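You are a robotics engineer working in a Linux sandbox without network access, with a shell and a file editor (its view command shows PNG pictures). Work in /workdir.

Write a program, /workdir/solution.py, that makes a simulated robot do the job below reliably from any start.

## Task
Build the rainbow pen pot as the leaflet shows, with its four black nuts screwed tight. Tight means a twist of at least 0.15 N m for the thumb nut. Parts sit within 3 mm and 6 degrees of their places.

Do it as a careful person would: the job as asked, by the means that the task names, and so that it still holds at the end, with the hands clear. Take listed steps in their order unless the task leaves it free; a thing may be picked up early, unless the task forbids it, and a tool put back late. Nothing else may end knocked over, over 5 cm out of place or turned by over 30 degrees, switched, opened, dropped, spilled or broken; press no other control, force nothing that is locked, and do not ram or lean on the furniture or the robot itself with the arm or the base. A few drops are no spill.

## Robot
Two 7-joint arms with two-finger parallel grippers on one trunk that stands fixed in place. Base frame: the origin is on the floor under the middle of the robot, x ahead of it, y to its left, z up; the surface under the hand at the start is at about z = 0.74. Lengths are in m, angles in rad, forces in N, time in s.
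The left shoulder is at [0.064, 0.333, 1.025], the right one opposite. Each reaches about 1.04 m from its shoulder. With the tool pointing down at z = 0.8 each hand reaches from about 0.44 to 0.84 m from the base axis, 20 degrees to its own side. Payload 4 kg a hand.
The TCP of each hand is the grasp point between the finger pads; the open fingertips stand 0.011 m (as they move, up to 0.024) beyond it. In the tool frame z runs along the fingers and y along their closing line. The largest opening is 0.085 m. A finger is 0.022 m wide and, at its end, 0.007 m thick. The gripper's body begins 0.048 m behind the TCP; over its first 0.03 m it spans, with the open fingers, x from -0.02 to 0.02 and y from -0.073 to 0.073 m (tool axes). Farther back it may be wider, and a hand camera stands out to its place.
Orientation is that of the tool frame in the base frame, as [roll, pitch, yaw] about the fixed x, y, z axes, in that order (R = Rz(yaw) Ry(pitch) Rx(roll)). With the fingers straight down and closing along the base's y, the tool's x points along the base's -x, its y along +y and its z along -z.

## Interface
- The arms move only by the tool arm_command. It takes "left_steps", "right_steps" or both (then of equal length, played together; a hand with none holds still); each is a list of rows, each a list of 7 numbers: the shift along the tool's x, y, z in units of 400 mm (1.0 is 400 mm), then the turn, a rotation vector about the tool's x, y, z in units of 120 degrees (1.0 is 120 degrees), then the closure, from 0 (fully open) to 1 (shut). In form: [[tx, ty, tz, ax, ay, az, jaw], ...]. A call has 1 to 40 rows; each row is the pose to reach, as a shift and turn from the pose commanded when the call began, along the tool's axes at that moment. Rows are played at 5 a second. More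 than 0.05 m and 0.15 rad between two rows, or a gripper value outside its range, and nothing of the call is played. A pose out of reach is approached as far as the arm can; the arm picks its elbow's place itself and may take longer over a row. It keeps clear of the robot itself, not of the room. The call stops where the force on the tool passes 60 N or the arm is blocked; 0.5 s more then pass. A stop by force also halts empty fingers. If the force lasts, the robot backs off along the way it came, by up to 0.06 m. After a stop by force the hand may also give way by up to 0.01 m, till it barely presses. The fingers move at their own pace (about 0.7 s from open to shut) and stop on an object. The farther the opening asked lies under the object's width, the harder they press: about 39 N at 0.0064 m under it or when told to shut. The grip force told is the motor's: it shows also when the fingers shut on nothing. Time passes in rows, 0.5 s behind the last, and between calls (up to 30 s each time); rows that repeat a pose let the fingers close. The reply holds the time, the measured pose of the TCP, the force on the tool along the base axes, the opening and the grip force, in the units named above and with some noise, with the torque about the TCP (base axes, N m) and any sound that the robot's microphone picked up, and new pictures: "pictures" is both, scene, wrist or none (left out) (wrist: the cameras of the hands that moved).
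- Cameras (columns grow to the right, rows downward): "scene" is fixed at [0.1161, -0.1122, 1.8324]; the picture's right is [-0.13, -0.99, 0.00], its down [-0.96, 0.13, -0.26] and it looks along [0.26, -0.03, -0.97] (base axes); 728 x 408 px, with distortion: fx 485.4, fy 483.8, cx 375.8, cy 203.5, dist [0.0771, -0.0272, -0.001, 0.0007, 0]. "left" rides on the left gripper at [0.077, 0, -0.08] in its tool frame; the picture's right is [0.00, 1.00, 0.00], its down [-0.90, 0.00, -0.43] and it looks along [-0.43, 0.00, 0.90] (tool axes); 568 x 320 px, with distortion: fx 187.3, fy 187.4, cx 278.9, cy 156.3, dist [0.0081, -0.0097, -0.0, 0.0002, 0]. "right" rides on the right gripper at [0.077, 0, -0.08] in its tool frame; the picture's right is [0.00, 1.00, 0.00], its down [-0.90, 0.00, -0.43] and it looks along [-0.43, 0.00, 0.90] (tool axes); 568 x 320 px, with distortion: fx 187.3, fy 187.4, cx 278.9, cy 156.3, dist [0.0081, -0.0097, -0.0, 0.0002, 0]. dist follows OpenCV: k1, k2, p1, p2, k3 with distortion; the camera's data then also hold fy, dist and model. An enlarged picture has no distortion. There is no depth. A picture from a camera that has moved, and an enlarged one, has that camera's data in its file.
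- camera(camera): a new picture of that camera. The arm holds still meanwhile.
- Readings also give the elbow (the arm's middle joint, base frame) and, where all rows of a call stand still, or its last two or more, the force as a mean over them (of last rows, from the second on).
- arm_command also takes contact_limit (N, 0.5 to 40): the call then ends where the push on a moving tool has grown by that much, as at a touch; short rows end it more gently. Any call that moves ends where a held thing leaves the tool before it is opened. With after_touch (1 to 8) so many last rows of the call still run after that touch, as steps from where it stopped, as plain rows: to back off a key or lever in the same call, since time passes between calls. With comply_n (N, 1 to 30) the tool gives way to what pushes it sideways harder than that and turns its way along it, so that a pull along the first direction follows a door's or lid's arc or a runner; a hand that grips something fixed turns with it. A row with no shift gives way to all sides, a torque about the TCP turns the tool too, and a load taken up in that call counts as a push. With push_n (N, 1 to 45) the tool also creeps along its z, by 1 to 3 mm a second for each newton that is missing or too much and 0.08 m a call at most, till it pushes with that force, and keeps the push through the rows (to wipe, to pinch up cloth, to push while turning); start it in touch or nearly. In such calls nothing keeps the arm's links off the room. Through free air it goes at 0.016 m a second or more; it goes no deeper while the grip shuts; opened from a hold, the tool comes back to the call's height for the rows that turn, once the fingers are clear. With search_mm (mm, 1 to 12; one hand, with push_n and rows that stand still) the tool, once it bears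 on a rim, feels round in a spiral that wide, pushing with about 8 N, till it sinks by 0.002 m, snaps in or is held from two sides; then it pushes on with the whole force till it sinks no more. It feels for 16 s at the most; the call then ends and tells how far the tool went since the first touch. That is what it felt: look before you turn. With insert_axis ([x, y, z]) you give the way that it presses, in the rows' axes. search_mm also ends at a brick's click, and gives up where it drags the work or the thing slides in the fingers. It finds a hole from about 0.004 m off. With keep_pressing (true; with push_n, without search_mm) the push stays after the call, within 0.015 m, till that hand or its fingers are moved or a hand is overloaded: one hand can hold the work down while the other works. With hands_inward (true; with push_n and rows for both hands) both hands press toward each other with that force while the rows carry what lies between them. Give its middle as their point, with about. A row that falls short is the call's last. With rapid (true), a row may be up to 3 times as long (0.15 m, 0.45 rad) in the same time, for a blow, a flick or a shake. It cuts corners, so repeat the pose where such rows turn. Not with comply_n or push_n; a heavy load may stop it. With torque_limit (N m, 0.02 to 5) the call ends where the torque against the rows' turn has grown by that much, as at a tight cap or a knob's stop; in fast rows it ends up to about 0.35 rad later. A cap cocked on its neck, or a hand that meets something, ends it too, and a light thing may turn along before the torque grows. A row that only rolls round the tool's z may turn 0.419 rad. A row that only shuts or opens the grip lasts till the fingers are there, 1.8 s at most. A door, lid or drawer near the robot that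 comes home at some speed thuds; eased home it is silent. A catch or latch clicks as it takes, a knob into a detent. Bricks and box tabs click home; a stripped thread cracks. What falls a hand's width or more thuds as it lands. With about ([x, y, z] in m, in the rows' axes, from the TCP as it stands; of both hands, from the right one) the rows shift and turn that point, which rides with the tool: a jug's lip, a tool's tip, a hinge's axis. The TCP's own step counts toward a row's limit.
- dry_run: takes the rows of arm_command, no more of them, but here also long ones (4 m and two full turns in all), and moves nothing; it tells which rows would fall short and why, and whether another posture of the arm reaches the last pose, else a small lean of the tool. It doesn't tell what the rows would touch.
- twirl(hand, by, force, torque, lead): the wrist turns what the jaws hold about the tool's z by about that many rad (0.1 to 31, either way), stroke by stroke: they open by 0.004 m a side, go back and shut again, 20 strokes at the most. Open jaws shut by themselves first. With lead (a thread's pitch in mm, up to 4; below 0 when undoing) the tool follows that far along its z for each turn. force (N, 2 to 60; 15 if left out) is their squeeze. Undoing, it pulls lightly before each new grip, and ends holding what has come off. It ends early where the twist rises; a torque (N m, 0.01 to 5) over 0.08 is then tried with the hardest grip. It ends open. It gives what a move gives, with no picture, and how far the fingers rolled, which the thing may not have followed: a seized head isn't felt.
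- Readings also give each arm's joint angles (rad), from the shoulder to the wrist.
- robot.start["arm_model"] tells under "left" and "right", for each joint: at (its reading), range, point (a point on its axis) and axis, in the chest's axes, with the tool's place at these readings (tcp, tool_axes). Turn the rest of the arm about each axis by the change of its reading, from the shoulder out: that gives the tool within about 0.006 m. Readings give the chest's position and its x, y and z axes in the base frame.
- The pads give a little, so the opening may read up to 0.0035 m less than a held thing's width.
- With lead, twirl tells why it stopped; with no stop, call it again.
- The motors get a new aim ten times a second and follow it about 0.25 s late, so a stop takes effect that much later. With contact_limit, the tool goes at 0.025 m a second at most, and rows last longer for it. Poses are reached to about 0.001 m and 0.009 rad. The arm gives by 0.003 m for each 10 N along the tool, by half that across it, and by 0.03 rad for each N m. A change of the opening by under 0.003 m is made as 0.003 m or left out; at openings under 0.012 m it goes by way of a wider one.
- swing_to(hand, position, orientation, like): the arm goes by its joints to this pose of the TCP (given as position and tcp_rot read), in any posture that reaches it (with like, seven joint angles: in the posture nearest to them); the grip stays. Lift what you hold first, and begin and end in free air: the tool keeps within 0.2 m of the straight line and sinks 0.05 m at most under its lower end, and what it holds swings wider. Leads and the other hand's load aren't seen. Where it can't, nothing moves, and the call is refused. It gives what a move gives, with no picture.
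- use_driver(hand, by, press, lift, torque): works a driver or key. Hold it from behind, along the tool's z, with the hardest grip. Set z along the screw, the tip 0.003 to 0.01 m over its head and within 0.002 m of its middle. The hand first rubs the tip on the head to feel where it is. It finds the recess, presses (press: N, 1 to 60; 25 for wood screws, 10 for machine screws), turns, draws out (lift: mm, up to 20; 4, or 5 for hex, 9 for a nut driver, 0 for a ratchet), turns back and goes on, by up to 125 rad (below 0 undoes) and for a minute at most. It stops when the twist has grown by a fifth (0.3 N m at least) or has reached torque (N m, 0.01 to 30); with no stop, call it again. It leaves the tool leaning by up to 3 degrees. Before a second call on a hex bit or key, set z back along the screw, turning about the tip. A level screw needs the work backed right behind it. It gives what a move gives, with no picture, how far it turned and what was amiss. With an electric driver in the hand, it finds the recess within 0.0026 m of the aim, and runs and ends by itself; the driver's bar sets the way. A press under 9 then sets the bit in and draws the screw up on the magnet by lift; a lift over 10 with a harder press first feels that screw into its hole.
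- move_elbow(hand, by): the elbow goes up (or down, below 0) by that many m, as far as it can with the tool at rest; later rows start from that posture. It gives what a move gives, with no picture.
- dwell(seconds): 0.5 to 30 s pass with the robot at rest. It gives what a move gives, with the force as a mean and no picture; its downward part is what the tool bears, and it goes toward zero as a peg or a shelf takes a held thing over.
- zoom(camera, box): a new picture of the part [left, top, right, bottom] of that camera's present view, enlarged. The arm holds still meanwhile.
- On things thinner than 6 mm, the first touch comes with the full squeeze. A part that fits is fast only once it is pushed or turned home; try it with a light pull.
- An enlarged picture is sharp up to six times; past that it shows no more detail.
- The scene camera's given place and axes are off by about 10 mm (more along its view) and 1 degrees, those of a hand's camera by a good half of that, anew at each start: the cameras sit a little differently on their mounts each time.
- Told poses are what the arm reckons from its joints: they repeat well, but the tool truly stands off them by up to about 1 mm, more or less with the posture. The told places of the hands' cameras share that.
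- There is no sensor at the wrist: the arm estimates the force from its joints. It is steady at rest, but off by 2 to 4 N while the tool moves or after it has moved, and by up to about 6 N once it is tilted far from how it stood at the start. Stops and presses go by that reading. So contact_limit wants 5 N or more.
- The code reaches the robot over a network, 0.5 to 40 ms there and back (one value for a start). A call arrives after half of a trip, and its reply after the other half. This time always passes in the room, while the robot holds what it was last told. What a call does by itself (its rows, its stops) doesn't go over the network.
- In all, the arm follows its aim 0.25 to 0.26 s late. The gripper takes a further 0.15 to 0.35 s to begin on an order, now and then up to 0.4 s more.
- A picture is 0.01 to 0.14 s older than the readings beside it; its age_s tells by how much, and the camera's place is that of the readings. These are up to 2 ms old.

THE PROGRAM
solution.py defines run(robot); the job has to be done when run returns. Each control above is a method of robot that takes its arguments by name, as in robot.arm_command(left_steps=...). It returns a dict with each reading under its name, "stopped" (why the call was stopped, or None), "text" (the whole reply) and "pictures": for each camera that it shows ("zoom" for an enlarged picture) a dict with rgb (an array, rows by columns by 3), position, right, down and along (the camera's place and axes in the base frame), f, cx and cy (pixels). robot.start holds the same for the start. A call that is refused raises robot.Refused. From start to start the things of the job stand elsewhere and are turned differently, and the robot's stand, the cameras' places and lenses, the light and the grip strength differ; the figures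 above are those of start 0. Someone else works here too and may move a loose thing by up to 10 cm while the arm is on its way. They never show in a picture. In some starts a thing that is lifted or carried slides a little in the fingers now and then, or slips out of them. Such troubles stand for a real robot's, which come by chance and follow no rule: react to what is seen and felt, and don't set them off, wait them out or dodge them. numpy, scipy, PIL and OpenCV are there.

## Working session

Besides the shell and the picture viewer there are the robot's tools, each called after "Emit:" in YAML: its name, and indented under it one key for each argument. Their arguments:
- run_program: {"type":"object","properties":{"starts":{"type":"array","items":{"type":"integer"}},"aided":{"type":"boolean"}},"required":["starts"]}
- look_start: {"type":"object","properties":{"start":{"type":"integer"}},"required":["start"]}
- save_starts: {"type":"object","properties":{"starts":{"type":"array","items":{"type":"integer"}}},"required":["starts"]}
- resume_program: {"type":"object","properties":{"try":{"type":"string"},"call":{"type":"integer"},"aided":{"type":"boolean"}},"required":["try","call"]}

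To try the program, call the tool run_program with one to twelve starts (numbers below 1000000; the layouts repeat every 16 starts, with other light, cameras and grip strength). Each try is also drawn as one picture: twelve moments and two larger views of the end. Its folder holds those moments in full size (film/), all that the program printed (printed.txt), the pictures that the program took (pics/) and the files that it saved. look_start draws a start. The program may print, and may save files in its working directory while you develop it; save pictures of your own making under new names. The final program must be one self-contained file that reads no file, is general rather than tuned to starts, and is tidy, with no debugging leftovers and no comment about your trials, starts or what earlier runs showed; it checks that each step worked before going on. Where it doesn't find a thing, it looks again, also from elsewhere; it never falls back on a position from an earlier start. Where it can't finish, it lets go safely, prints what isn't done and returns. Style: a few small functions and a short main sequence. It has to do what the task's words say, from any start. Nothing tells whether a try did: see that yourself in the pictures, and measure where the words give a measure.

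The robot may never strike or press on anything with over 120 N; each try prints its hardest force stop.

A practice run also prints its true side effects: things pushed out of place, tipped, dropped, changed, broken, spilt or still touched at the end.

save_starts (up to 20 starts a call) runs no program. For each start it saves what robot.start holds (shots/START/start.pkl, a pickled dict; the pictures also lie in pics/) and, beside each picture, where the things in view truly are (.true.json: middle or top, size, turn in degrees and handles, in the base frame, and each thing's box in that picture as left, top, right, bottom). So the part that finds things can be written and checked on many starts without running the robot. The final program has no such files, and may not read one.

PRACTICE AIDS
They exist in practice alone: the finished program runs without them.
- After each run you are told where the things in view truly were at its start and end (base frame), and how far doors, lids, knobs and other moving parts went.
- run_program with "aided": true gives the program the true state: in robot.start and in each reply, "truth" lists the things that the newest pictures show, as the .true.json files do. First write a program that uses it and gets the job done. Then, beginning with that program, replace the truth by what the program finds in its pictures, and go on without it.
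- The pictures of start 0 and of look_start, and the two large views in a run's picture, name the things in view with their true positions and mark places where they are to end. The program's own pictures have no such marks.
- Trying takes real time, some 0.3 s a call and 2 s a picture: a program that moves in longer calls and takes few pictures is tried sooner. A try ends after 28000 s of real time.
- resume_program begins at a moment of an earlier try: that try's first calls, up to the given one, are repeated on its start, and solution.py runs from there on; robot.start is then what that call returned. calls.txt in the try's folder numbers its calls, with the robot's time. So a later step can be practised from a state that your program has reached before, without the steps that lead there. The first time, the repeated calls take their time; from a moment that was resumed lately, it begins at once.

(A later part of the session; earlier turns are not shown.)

```bash
cd /workdir; wc -l src/*.py; cat dev/build.sh; ls runs | tail -5; cat src/1_kit.py src/2_vision.py
```

```text
  110 src/1_kit.py
  320 src/2_vision.py
  165 src/3_arm.py
  517 src/4_job.py
 1112 total
#!/bin/bash
cd /workdir; cat src/[0-9]_*.py "$@" dev/log.py > solution.py; python3 -c "import solution"
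031_start155
031_start156
031_start157
031_start158
031_start159
"""Builds the rainbow pen pot.

The right hand threads every part onto the posts. The left hand fetches what lies out of the
right one's reach and holds the pot while the nuts are tightened.
"""
import itertools

import cv2
import numpy as np
from scipy.ndimage import gaussian_filter1d, map_coordinates
from scipy.optimize import least_squares
from scipy.spatial import Delaunay, cKDTree
from scipy.spatial.transform import Rotation

MM = 0.001
TABLE = 0.74
LOW = 0.802             # TCP height at which a held part clears the loose ones
TRAVEL = 0.907          # TCP height at which a held part clears the pot
FINGERTIP = 23.5 * MM   # how far the nearly shut fingers reach past the TCP
CAMERA = np.array([0.077, 0, -0.08])    # a hand camera's place in the tool frame
TWISTS = (0.3, 0.25, 0.2)   # N m: each nut gets the highest of these that the grip can pass on
THREAD = 4 * MM         # how high a nut stands over its seat once it is started
LEANS = [0, -0.2, 0.2, -0.45, 0.45]     # how far the hand may be tipped to get at a part
POST = 43 * MM          # the posts stand at (+-POST, +-POST) on the base

# The leaflet's layers from the bottom up: the kind of part and its places (x, y, yaw) on the base.
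ALONG = [(0, POST, 0), (0, -POST, 0)]
ACROSS = [(POST, 0, np.pi / 2), (-POST, 0, np.pi / 2)]
CORNERS = [(POST, POST, 0), (POST, -POST, 0), (-POST, -POST, 0), (-POST, POST, 0)]
LAYERS = [("red", ALONG), ("orange", ACROSS), ("yellow", ALONG), ("bead", CORNERS),
          ("green", ACROSS), ("blue", ALONG), ("purple", ACROSS), ("nut", CORNERS)]
HUES = {"bead": (-50, -9), "red": (-9, 10), "orange": (10, 26), "wood": (26, 40), "yellow": (40, 75),
        "green": (90, 170), "blue": (195, 243), "purple": (243, 295)}


class Unfinished(Exception):
    """The job cannot be carried further."""


def wrap(angle, period=2 * np.pi):
    return (angle + period / 2) % period - period / 2


def unit(angle):
    return np.array([np.cos(angle), np.sin(angle)])


def place(points, pose):
    """Points of a thing's own frame at its pose (x, y, z, roll, pitch, yaw)."""
    return Rotation.from_euler("xyz", pose[3:]).apply(points) + pose[:3]


def square(pose, half):
    """The corners of a level square round a pose."""
    return pose[:3] + half * np.array([[1, 1, 0], [1, -1, 0], [-1, -1, 0], [-1, 1, 0]])


def solid(length, width, height, corner, inset, taper):
    """Points round a centred, rounded block whose top and bottom are drawn in (sizes in mm)."""
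    ways = unit((np.arange(24) + 0.5) * np.pi / 12).T
    centres = np.sign(ways) * [length / 2 - corner, width / 2 - corner]
    rings = [(inset, -height / 2), (0, taper - height / 2), (0, height / 2 - taper), (inset, height / 2)]
    return MM * np.vstack([np.c_[centres + ways * (corner - i), np.full(24, z)] for i, z in rings])


SHAPES = {kind: solid(112, 18, 12, 3, 0.5, 0.5) for kind, _ in LAYERS}
SHAPES.update(bead=solid(21, 21, 16, 10.5, 1.2, 3), nut=solid(25.8, 25.8, 19.5, 12.9, 2.1, 5.4),
              wood=solid(128, 128, 18, 8, 0.5, 0.5))


class Thing:
    """A rigid thing: convex solids, each of one colour, and the pose of their frame."""

    def __init__(self, kind, x, y, yaw, tipped=False):
        self.kind, self.tipped, self.upright, self.missed = kind, tipped, not tipped, []
        self.size = np.ptp(SHAPES[kind], axis=0)
        self.round = kind in ("bead", "nut")
        self.flat = [0, 1] if self.round and not tipped else [0, 1, 5]      # the pose's entries that show on a level
        self.width, self.height = self.size[[2, 1] if tipped and not self.round else [1, 1 if tipped else 2]]
        tilt = np.pi / 2 * tipped * np.array([not self.round, self.round])
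        self.pose = np.r_[x, y, TABLE + self.height / 2, tilt, yaw]
        self.solids = [(kind, SHAPES[kind])]
        if kind == "wood":
            for x, y, _ in CORNERS:
                self.solids += [("wood", solid(8, 8, 86, 4, 0.7, 0.7) + [x, y, 52 * MM]),
                                ("steel", solid(6, 6, 13, 3, 0.7, 0.7) + [x, y, 101.5 * MM])]

    def kinds(self):
        return np.array([kind for kind, _ in self.solids])

    def bodies(self):
        return [place(points, self.pose) for _, points in self.solids]

    def rims(self):
        """Close-set points along the top edge of each solid."""
        tops = np.array([points[-24:] for points in self.bodies()])
        return np.linspace(tops, np.roll(tops, 1, 1), 2 if self.round else 16, endpoint=False).reshape(-1, 3)

    def apart(self, other):
        return np.linalg.norm(self.pose[:2] - other.pose[:2])

    def turn_to(self, seen):
        """The least turn that makes this thing lie as another sighting of it does."""
        return wrap(seen.pose[5] - self.pose[5], np.pi * (1 + (self.kind == "nut"))) * (5 in seen.flat)

    def moved(self, seen):
        return max(self.apart(seen), abs(self.turn_to(seen)) * self.size[0] / 2) > 6 * MM

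    def update(self, seen):
        vars(self).update(vars(seen), missed=self.missed, pose=np.r_[seen.pose[:5], self.pose[5] + self.turn_to(seen)])


# ---------------------------------------------------------------- seeing

class View:
    """A white-balanced, undistorted picture with its camera and a colour name for each pixel."""

    def __init__(self, picture, mount, hand):
        self.picture, self.mount, self.hand = picture, mount, hand
        self.lens = np.array([[picture["f"], 0, picture["cx"]],
                              [0, picture.get("fy", picture["f"]), picture["cy"]], [0, 0, 1]])
        rgb = cv2.undistort(picture["rgb"], self.lens, np.array(picture.get("dist", np.zeros(5)), float))
        pale = rgb.min(2) >= np.percentile(rgb.min(2), 72)
        self.rgb = (rgb / np.median(rgb[pale], axis=0)).astype(np.float32)
        hue, saturation, value = cv2.split(cv2.cvtColor(cv2.GaussianBlur(self.rgb, (0, 0), 0.6), cv2.COLOR_RGB2HSV))
        self.value, self.names = value, np.where(value < 0.45, "nut", "table").astype("U6")
        for kind, (low, high) in HUES.items():
            self.names[((hue - low) % 360 < high - low) & (saturation > 0.27) & (saturation * value > 0.09)] = kind
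        bright = cv2.morphologyEx(np.uint8((self.names == "table") & (value > 0.6)), cv2.MORPH_OPEN, np.ones((5, 5)))
        patches = cv2.findContours(bright, cv2.RETR_EXTERNAL, cv2.CHAIN_APPROX_SIMPLE)[0]
        largest = max(patches, key=cv2.contourArea, default=np.zeros((1, 2), np.int32))
        self.table = cv2.erode(cv2.fillConvexPoly(bright * 0, cv2.convexHull(largest), 1), np.ones((3, 3)))

    def camera(self):
        """The camera's place and axes, corrected for how it sits on its mount."""
        told = Rotation.from_matrix(np.array([self.picture[k] for k in ("right", "down", "along")]).T)
        return self.picture["position"] + told.apply(self.mount[:3]), told * Rotation.from_rotvec(self.mount[3:])

    def project(self, points):
        origin, axes = self.camera()
        pixels = (points - origin) @ axes.as_matrix() @ self.lens.T
        return pixels[..., :2] / np.maximum(pixels[..., 2:], MM)

    def rays(self, pixels):
        origin, axes = self.camera()
        return origin, axes.apply(np.c_[pixels, np.ones(len(pixels))] @ np.linalg.inv(self.lens).T)

    def cast(self, pixels, z):
        origin, rays = self.rays(pixels)
        return origin + rays * np.reshape((z - origin[2]) / np.minimum(rays[:, 2], -MM), (-1, 1))

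    def sample(self, plane, pixels):
        column, row = np.clip(np.round(pixels), 0, np.array(plane.shape[::-1]) - 1).astype(int).T
        return plane[row, column].T

    def name(self, pixels):
        return self.sample(self.names, pixels)

    def slopes(self):
        """Each pixel's edge direction, as a complex number of twice that angle and a size of up to 1."""
        down, right = np.gradient(cv2.GaussianBlur(np.sqrt(self.rgb), (0, 0), 1), axis=(0, 1))
        doubled = ((right + 1j * down) ** 2).sum(2)
        return doubled / (abs(doubled) + 2e-4)

    def scale(self, point):
        """Pixels per metre at a point."""
        origin, axes = self.camera()
        return self.lens[0, 0] / ((point - origin) @ axes.as_matrix()[:, 2])


def hull(view, points):
    """Indices of the points that make up a solid's silhouette, and all the points' pixels."""
    pixels = view.project(points)
    return cv2.convexHull(pixels.astype(np.float32), returnPoints=False)[:, 0], pixels


def cover(view, bodies):
    """A mask of the pixels that these bodies take up."""
    mask = np.zeros(view.names.shape, np.uint8)
    for corners, pixels in (hull(view, body) for body in bodies):
        cv2.fillConvexPoly(mask, np.int32(pixels[corners].round()), 1)
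    return mask


def hidden(view, points, bodies, margin=2.0):
    """Which points lie outside the picture, or behind the fingers or one of the bodies."""
    pixels = view.project(points)
    found = ((pixels < margin) | (pixels > np.array(view.names.shape[::-1]) - 1 - margin)).any(1)
    for body in bodies + view.hand:
        corners, seen = hull(view, body)
        sides = np.roll(seen[corners], -1, 0) - seen[corners]
        outward = sides[:, ::-1] * [1, -1] / np.hypot(*sides.T)[:, None]
        outside = (pixels @ outward.T - (seen[corners] * outward).sum(1)).max(1)
        found |= (outside < margin) & (points[:, 2] < body[:, 2].max() - 0.2 * MM)
    return found


def outline(view, thing, others=()):
    """The visible silhouettes of a thing's solids: points in its frame, outward normals, solid numbers."""
    bodies, samples = thing.bodies(), []
    for number, (_, points) in enumerate(thing.solids):
        corners, pixels = hull(view, bodies[number])
        corners = np.r_[corners, corners[0]]
        sides = np.diff(pixels[corners], axis=0)
        way = np.r_[0, np.cumsum(np.hypot(*sides.T))]
        stops = (np.arange(count := int(np.clip(way[-1] / 4, 20, 150))) + 0.5) * way[-1] / count
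        spots = np.array([np.interp(stops, way, axis) for axis in points[corners].T]).T
        sides = sides[np.searchsorted(way, stops) - 1]
        rest = bodies[:number] + bodies[number + 1:] + [body for other in others for body in other.bodies()]
        shown = ~hidden(view, place(spots, thing.pose), rest)
        normals = sides[:, ::-1] * [1, -1] / np.hypot(*sides.T)[:, None]
        samples.append((spots[shown], normals[shown], np.full(shown.sum(), number)))
    return [np.concatenate(column) for column in zip(*samples)]


def edges(view, pixels, normals, kinds, reach, beyond):
    """The strongest change within reach pixels along each normal that ends this colour, and how clear it is."""
    steps = np.arange(-reach - 3, reach + 3.1, 0.25)
    lines = pixels[:, None] + steps[:, None] * normals[:, None]
    colours = np.stack([map_coordinates(plane, [lines[..., 1], lines[..., 0]], order=1, mode="nearest")
                        for plane in cv2.split(view.rgb)], -1)
    tints = colours / (colours.sum(2, keepdims=True) + 0.1)
    change = (np.linalg.norm(gaussian_filter1d(colours, 3, axis=1, order=1), axis=2)
              * (np.linalg.norm(gaussian_filter1d(tints, 5, axis=1, order=1), axis=2) + 0.001)
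              * np.where(view.name(lines + beyond * normals[:, None]) == kinds[:, None], 0.1, 1))[:, 12:-12]
    weights = (change / (change.max(1, keepdims=True) + 1e-12)) ** 8
    weights *= abs(np.arange(change.shape[1]) - change.argmax(1)[:, None]) <= 4
    shift = weights @ steps[12:-12] / (weights.sum(1) + 1e-12)
    return pixels + shift[:, None] * normals, np.minimum(1, np.sqrt(change.max(1) / 1e-4))


def fit(view, thing, free, reaches, others=()):
    """Moves the free entries of a thing's pose till its silhouettes lie on the picture's edges.

    Blur may swell or shrink a silhouette evenly. Gives the mean distance that is left between the two.
    """
    for reach in reaches:
        points, normals, numbers = outline(view, thing, others)
        if len(points) < 10:
            return np.inf
        scale = view.scale(thing.pose[:3])
        reach = max(1.5, reach * scale)
        found, weights = edges(view, view.project(place(points, thing.pose)), normals, thing.kinds()[numbers],
                               reach, 1 + 2 * MM * scale)
        moves = np.diag([MM, MM, MM, 0.02, 0.02, 0.02])[free]

        def misfit(step):
            pixels = view.project(place(points, thing.pose + step[1:] @ moves))
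            swell = 0.6 * MM * scale * np.tanh(step[0])
            return np.r_[(((pixels - found) * normals).sum(1) + swell) * weights, 0.5 * step[0], 0.05 * step[1:]]

        best = least_squares(misfit, np.zeros(len(free) + 1), loss="cauchy", f_scale=max(0.6, reach / 6))
        thing.pose += best.x[1:] @ moves
    return abs(best.fun[:len(weights)]).sum() / (weights.sum() + 1e-9) / scale


def agreement(view, thing, others=(), last=False):
    """The share of the visible silhouettes (or of the last solid's) with their own colour inside only."""
    points, normals, numbers = outline(view, thing, others)
    pixels, kinds = view.project(place(points, thing.pose)), thing.kinds()[numbers]
    step = normals * max(1.3, 2.2 * MM * view.scale(thing.pose[:3]))
    sides = np.array([pixels - step, pixels + 1.5 * step])
    (inner, outer), (dark, light) = view.name(sides), view.sample(view.value, sides)
    black = np.isin(inner, ["nut", "table"]) & ((dark < 0.72 * light) | np.isin(outer, list(HUES)))
    good = np.where(kinds == "nut", black, (inner == kinds) & (outer != kinds))
    good = good[numbers == len(thing.solids) - 1 if last else kinds != "steel"]
    return good.mean() if len(good) >= 8 else 0


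def posture(view, seen):
    """The part as it lies: upright, on its side or, for a nut that shows its hole, upside down.

    A nut on its side gets the yaw toward which its top points.
    """
    x, y, yaw = seen.pose[[0, 1, 5]]
    choices = [Thing(seen.kind, x, y, yaw)] + [Thing(seen.kind, x, y, yaw + turn, tipped=True)
                                               for turn in np.arange(4 if seen.round else 1) * np.pi / 4]
    misfits = [fit(view, choice, choice.flat, [4 * MM, 2 * MM, 2 * MM]) for choice in choices]
    part = choices[np.argmin([misfit + 0.05 * MM * choice.tipped for misfit, choice in zip(misfits, choices)])]
    note("posture", part.kind, part.tipped, np.array(misfits) * 1000)
    if part.kind == "nut":
        shades = view.value[cv2.erode(cover(view, part.bodies()), np.ones((5, 5))) > 0]
        hole = len(shades) > 0 and np.percentile(shades, 0.5) < 0.5 * np.median(shades)
        part.upright &= not hole
        part.pose[5] += np.pi * (hole == (unit(part.pose[5]) @ (view.camera()[0] - part.pose[:3])[:2] > 0))
    return part


def marks(view, part):
    """Points on the edges that a picture shows on and round a part, at its top's height, and their directions."""
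    slopes = view.slopes()
    rows, columns = np.nonzero(cv2.dilate(cover(view, part.bodies()), np.ones((5, 5))) * abs(slopes) > 0.5)
    points = view.cast(np.c_[columns, rows], part.pose[2] + part.height / 2)
    chosen = np.flatnonzero(~hidden(view, points, []))[::5]
    return points[chosen], slopes[rows, columns][chosen]


def best_fit(view, choices):
    """Fits these guesses at a thing till one is plainly right; gives the best."""
    for number, choice in enumerate(choices):
        fit(view, choice, choice.flat, [5 * MM, 2 * MM])
        choice.score = agreement(view, choice) - 0.15 * choice.tipped
        if choice.score > 0.88:
            break
    return max(choices[:number + 1], key=lambda choice: choice.score)


def find(view, kind, pot=None):
    """The things of one kind that a picture shows lying free on the table."""
    mask = (view.names == kind) * view.table * (1 - cv2.dilate(cover(view, pot.bodies() if pot else []), np.ones((5, 5))))
    if kind == "wood":
        mask = cv2.morphologyEx(mask, cv2.MORPH_OPEN, np.ones((9, 9)))
    found = []
    for contour in cv2.findContours(mask, cv2.RETR_EXTERNAL, cv2.CHAIN_APPROX_NONE)[0]:
        thing = Thing(kind, 0, 0, 0)
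        spots = view.cast(contour[:, 0], thing.pose[2])[:, :2]
        centre, sides, degrees = cv2.minAreaRect(spots.astype(np.float32))
        excess = np.sort(sides)[::-1] - thing.size[:2]
        if len(contour) < 10 or not (-14 * MM < excess).all() or (excess > 45 * MM).any() or np.hypot(*centre) > 1.1:
            continue
        thing.pose[[0, 1, 5]] = *centre, np.radians(degrees + 90 * (sides[1] > sides[0]))
        if hidden(view, thing.bodies()[0], pot.bodies() if pot else []).mean() > 0.3:
            continue
        choices, yaw = [thing], thing.pose[5]
        if not thing.round and kind != "wood":
            for shift in itertools.product((-0.4, 0.4), repeat=2):
                choices.append(Thing(kind, *centre + shift * excess @ [unit(yaw), unit(yaw + np.pi / 2)], yaw))
            choices.append(Thing(kind, *centre, yaw, tipped=True))
        thing = best_fit(view, choices)
        if thing.score > 0.35:
            found.append(thing)
    return found


def search(view, pot):
    """Moves the pot's pose to where, within 12 cm, the picture matches its colours best."""
    points, normals, numbers = (column[::3] for column in outline(view, pot))
    points = place(points, pot.pose)
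    inner = view.cast(view.project(points) - normals * 4 * MM * view.scale(pot.pose[:3]), points[:, 2]) - pot.pose[:3]
    spots, best = pot.pose[:3] + np.mgrid[-0.12:0.12:0.005, -0.12:0.12:0.005, 0:1].reshape(3, -1).T, []
    for turn in np.arange(-1.5, 1.5, 0.1):
        names = view.name(view.project(Rotation.from_euler("z", turn).apply(inner) + spots[:, None]))
        scores = (names == pot.kinds()[numbers]).mean(1) - abs(turn) / 20
        best.append((scores.max(), np.r_[spots[scores.argmax()], 0, 0, pot.pose[5] + turn]))
    pot.pose = max(best, key=lambda choice: choice[0])[1]


def fallen(views, kind, pot, loose):
    """The part that lies on the pot, if any: where all pictures show more of its colour than is accounted for."""
    known = [body for thing in loose + [pot] for body, name in zip(thing.bodies(), thing.kinds()) if name == kind]
    points = pot.pose[:3] + 2 * MM * np.mgrid[-55:56, -55:56, 0:65].reshape(3, -1).T
    for view in views:
        unexplained = (view.names == kind) > cv2.dilate(cover(view, known), np.ones((7, 7)))
        points = points[view.sample(unexplained, view.project(points))]
    part = Thing(kind, 0, 0, 0)
    note("carved", len(points))
    if len(points) * (2 * MM) ** 3 < 0.3 * part.size.prod():
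        return None
    axis = np.linalg.eigh(np.cov(points.T))[1][:, -1]
    part.pose = np.r_[np.median(points, axis=0), 0, 0, np.arctan2(axis[1], axis[0])]
    return part


def sightings(views, radius, pot=None):
    """Groups of (view, thing) in which pictures from well apart show one thing at the same place."""
    groups = []
    for view, kind in itertools.product(views, SHAPES):
        for thing in find(view, kind, pot):
            group = next((g for g in groups if g[0][1].kind == kind and g[0][1].apart(thing) < radius), None)
            if group is None:
                groups.append(group := [])
            group.append((view, thing))
    return [group for group in groups if np.ptp([view.camera()[0] for view, _ in group], axis=0).max() > 0.12]


def distinct(groups, leaflet):
    """The best sighting of each thing; a vague dark spot as far off as the leaflet is not taken for a nut."""
    things = []
    for group in sorted(groups, key=len, reverse=True):
        thing = max(group, key=lambda seen: seen[1].score * seen[0].scale(seen[1].pose[:3]))[1]
        enough = 0.75 if thing.pose[0] > leaflet[:, 0].min(initial=0.8) else 0.5
        clear = thing.kind != "nut" or max(seen.score for _, seen in group) > enough
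        if clear and not any(other.kind == thing.kind and other.apart(thing) < 17 * MM for other in things):
            things.append(thing)
    return things


def calibrate(views, radius):
    """Sets the camera's mount so that all its pictures put each stick at the same place."""
    sticks = [[(view, view.project(thing.pose[None, :3])) for view, thing in group]
              for group in sightings(views, radius) if group[0][1].size[2] < 13 * MM]
    sizes = np.repeat([6 * MM, 0.01], 3)

    def scatter(offset):
        views[0].mount[:] = offset * sizes
        spots = [np.array([view.cast(pixel, TABLE + 6 * MM)[0, :2] for view, pixel in stick]) for stick in sticks]
        return np.concatenate([(spot - spot.mean(0)).ravel() / MM for spot in spots] + [0.5 * offset])

    scatter(least_squares(scatter, views[0].mount / sizes, loss="soft_l1").x)
    return len(sticks) >= 3


def tall_points(views):
    """Points on whatever stands high on the table, triangulated between successive pictures."""
    sift = cv2.SIFT_create(contrastThreshold=0.02)
    marks = [sift.detectAndCompute(np.uint8(np.clip(view.rgb.mean(2) * 200, 0, 255)), None) for view in views]
    points = [np.zeros((0, 3))]
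    for i in range(len(views) - 1):
        pairs = [best for best, second in cv2.BFMatcher().knnMatch(marks[i][1], marks[i + 1][1], 2)
                 if best.distance < 0.75 * second.distance]
        a, u = views[i].rays(np.reshape([marks[i][0][pair.queryIdx].pt for pair in pairs], (-1, 2)))
        b, v = views[i + 1].rays(np.reshape([marks[i + 1][0][pair.trainIdx].pt for pair in pairs], (-1, 2)))
        across = np.cross(u, v)
        size = np.linalg.norm(across, axis=1) + 1e-9
        depth = (np.cross(b - a, v) * across).sum(1) / size ** 2
        points.append((a + u * depth[:, None])[(abs(across @ (b - a)) / size < 3 * MM) & (depth > 0.1) & (depth < 0.7)])
    points = np.vstack(points)
    points = points[points[:, 2] > TABLE + 30 * MM]
    return points[cKDTree(points).query_ball_point(points, 50 * MM, return_length=True) >= 6]


def leaflet(points):
    """Close-set points on the sheet that leans through these, drawn out wide enough to take in all of it."""
    if len(points) < 6:
        return np.zeros((0, 3))
    middle = (points.min(0) + points.max(0)) / 2
    plane = least_squares(lambda plane: plane[0] + (points - middle)[:, 1:] @ plane[1:] - points[:, 0],
                          [np.median(points[:, 0]), 0, 0.5], loss="cauchy", f_scale=4 * MM).x
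    sheet = np.mgrid[middle[1] - 0.28:middle[1] + 0.28:0.015, TABLE:TABLE + 0.28:0.015].reshape(2, -1).T
    return np.c_[plane[0] + (sheet - middle[1:]) @ plane[1:], sheet]
```

```bash
cd /workdir; cat src/3_arm.py
```

```text
# ---------------------------------------------------------------- moving

def tool_axes(heading, lean):
    """The tool's axes: fingers down, camera toward heading, then tipped so that they point toward lean."""
    tipped = Rotation.from_rotvec([lean[1], -lean[0], 0]) * Rotation.from_euler("z", heading)
    return tipped.as_matrix() * [1, -1, -1]


def hand_boxes(opening):
    """The half of the hand on its +y side: finger, link, knuckle, palm and camera, as x, y and z ranges."""
    gap = opening / 2 / MM
    return MM * np.array([[-11, 11, gap, gap + 13, -22, 23.5], [-16, 16, gap, gap + 34, -48, -18],
                          [-20, 20, 0, 67, -62, -48], [-38, 38, 0, 45, -160, -82], [-56, 98, 0, 18, -160, -82]])


def clearance(aim, opening, points):
    """How far the hand stays from the points on its way along the fingers to this aim."""
    x, y, z = ((points - aim[:3]) @ tool_axes(aim[3], aim[4:])).T
    return min(np.max([box[0] - x, x - box[1], abs(y) - box[3], z - box[5]], 0).min(initial=1)
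               for box in hand_boxes(opening))


def raised(aim, z):
    return np.r_[aim[:2], z, aim[3:]]


def spaced(aims, step, turn):
    """Aims along a line of them, after the first, that lie no more than a step and a turn apart."""
    ways = np.diff(aims, axis=0)
    rows = np.r_[0, np.cumsum(np.maximum(np.linalg.norm(ways[:, :3], axis=1) / step,
                                         (abs(ways[:, 3]) + np.linalg.norm(ways[:, 4:], axis=1)) / turn))]
    stops = np.linspace(0, rows[-1], int(rows[-1]) + 2)[1:]
    return list(np.transpose([np.interp(stops, rows, column) for column in np.transpose(aims)]))


class Arm:
    """One arm. An aim is (x, y, z, heading, lean x, lean y) of its tool."""

    def __init__(self, robot, name):
        self.robot, self.name, self.side = robot, name, 1 if name == "left" else -1
        self.shoulder = np.array(robot.start["arm_model"][name]["point"][1]) + robot.start["chest position"]
        self.mount, self.calibrated, self.parallax, self.opening = np.zeros(6), False, [0], 85 * MM
        self.home = np.array([0.465, 0.46 * self.side, 1.0, 0.3 * self.side, 0, 0])
        self.settle(robot.start)

    def read(self, reply):
        self.position, self.joints, self.elbow, self.width, turn = (
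            np.array(reply[f"{self.name}_{key}"]) for key in ("position", "joint angles", "elbow", "grip_width", "tcp_rot"))
        self.axes = Rotation.from_euler("xyz", turn).as_matrix()
        return reply

    def settle(self, reply):
        """Takes the pose at which the robot itself has left the tool as the aim."""
        self.read(reply)
        self.aim = np.r_[self.position, self.bearing(self.position) - self.side * self.joints[6], 0, 0]
        self.aim = self.measured()
        return reply

    def measured(self):
        """The aim that the tool stands at by its readings."""
        x, y, z = self.axes[:, 2]
        lean = np.array([x, y]) / np.sinc(np.arccos(np.clip(-z, -1, 1)) / np.pi)
        turn = tool_axes(self.aim[3], lean).T @ self.axes
        return np.r_[self.position, self.aim[3] - np.arctan2(turn[1, 0], turn[0, 0]), lean]

    def bearing(self, point):
        return np.arctan2(point[1] - self.shoulder[1], point[0] - self.shoulder[0])

    def twist(self, aim):
        """How far the wrist is rolled from the middle of its range."""
        return wrap(aim[3] - self.bearing(aim))

    def unwound(self, aim):
        """The same aim with the heading that lies within the wrist's range."""
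        return np.r_[aim[:3], self.bearing(aim) + self.twist(aim), aim[4:]]

    def strain(self, aim):
        """How far the wrist lies outside its easy distance from the shoulder, or across the trunk."""
        span = np.linalg.norm(aim[:3] - 0.31 * tool_axes(aim[3], aim[4:])[:, 2] - self.shoulder)
        return max(0.26 - span, span - 0.715, (-self.side * self.bearing(aim) - 1.22) / 2, 0)

    def holds(self, width):
        return self.opening == 0 and abs(self.width - width) < 1.6 * MM

    def empty(self):
        return self.opening == 0 and self.width < 5 * MM

    def move(self, aim=None, opening=None, via=(), step=0.04, turn=0.14, hold=1, **options):
        """Goes to an aim, straight or by way of others; tells whether it got there without a stop."""
        aim = self.aim if aim is None else np.array(aim, float)
        self.opening = self.opening if opening is None else opening
        path = spaced([self.aim, *via, aim], step, turn) + [aim] * hold
        for first in range(0, len(path), 20):
            axes, rows = tool_axes(self.aim[3], self.aim[4:]), []
            for stop in path[first:first + 20]:
                rotation = Rotation.from_matrix(axes.T @ tool_axes(stop[3], stop[4:])).as_rotvec()
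                if rows and rotation @ rows[-1][3:6] < -1:
                    rotation *= 1 - 2 * np.pi / np.linalg.norm(rotation)
                rows.append(np.r_[(stop - self.aim)[:3] @ axes / 0.4, rotation / np.radians(120),
                                  1 - self.opening / (85 * MM)].tolist())
            reply = self.read(self.robot.arm_command(**{f"{self.name}_steps": rows}, **options))
            self.aim = stop.copy()
            if reply["stopped"] or np.linalg.norm(self.position - stop[:3]) > 8 * MM:
                self.aim = self.measured()
                return False
        return True

    def travel(self, aim, opening=None, **options):
        """Goes through free air, keeping the wrist's roll in range, the elbow up and the shoulder unwound."""
        aim = self.unwound(aim)
        arrived = self.move(aim, opening, **options)
        if self.joints[1] < 0 or not (arrived or self.empty()):
            note("UNWIND", self.name, arrived, self.joints, aim)
            self.move(self.home)
            self.settle(self.robot.swing_to(
                hand=self.name, position=self.home[:3].tolist(), orientation=[np.pi, 0, self.home[3]],
                like=[-self.home[3], 0.35, 0, 1.6, 0, 1.2, 0]))
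            note("swung", self.joints, self.aim)
            arrived = self.move(aim)
        self.aim += (self.measured() - self.aim) / 3
        self.raise_elbow(0.16)
        return arrived

    def raise_elbow(self, limit):
        """Brings the elbow back up once it has drifted sideways by more than this."""
        if abs((self.elbow - self.shoulder)[:2] @ unit(self.bearing(self.aim) + np.pi / 2)) > limit:
            self.read(self.robot.move_elbow(hand=self.name, by=0.3))

    def lower(self, aim):
        """Goes slowly to an aim and stops at a touch."""
        return self.move(aim, contact_limit=10, hold=0)

    def lift(self):
        return self.aim[2] > TRAVEL - 2 * MM or self.move(raised(self.aim, TRAVEL), hold=0)

    def park(self):
        if np.linalg.norm(self.position - self.home[:3]) > 0.02:
            self.lift()
            self.travel(self.home)

    def twirl(self, by=4 * np.pi, twist=min(TWISTS)):
        """Screws the nut between the fingers on by up to this angle; tells whether it withstood the twist."""
        reply = self.settle(self.robot.twirl(hand=self.name, by=by, lead=1, torque=twist))
        self.opening = self.width
        note("twirl", twist, reply["fingers rolled"], reply["strokes"], reply["stopped"], self.aim, self.width)
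        return "torque asked" in (reply["stopped"] or "")

    def look(self, points=None):
        """A picture from this hand, enlarged to frame the points if there are any."""
        if points is None:
            reply = self.robot.camera(camera=self.name)
        else:
            x, y, z = ((points - self.position) @ self.axes - CAMERA).T
            wide, depth = self.robot.start["pictures"][self.name], 0.903 * z - 0.43 * x
            pixels = np.c_[y, -0.903 * x - 0.43 * z] / depth[:, None] * wide["f"] + [wide["cx"], wide["cy"]]
            size = np.array(wide["rgb"].shape[1::-1])
            half = size * min(0.5, ((np.ptp(pixels, axis=0) / 2 + 16) / size).max())
            middle = np.clip((pixels.min(0) + pixels.max(0)) / 2, half, size - half)
            reply = self.robot.zoom(camera=self.name, box=np.r_[middle - half, middle + half].tolist())
        fingers = [np.array(list(itertools.product(box[:2], box[2:4] * side, box[4:]))) @ self.axes.T + self.position
                   for box in hand_boxes(self.width)[:3] for side in (1, -1)]
        picture = dict(next(iter(reply["pictures"].values())), position=self.position + self.axes @ CAMERA)
        return View(picture, self.mount, fingers)
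```

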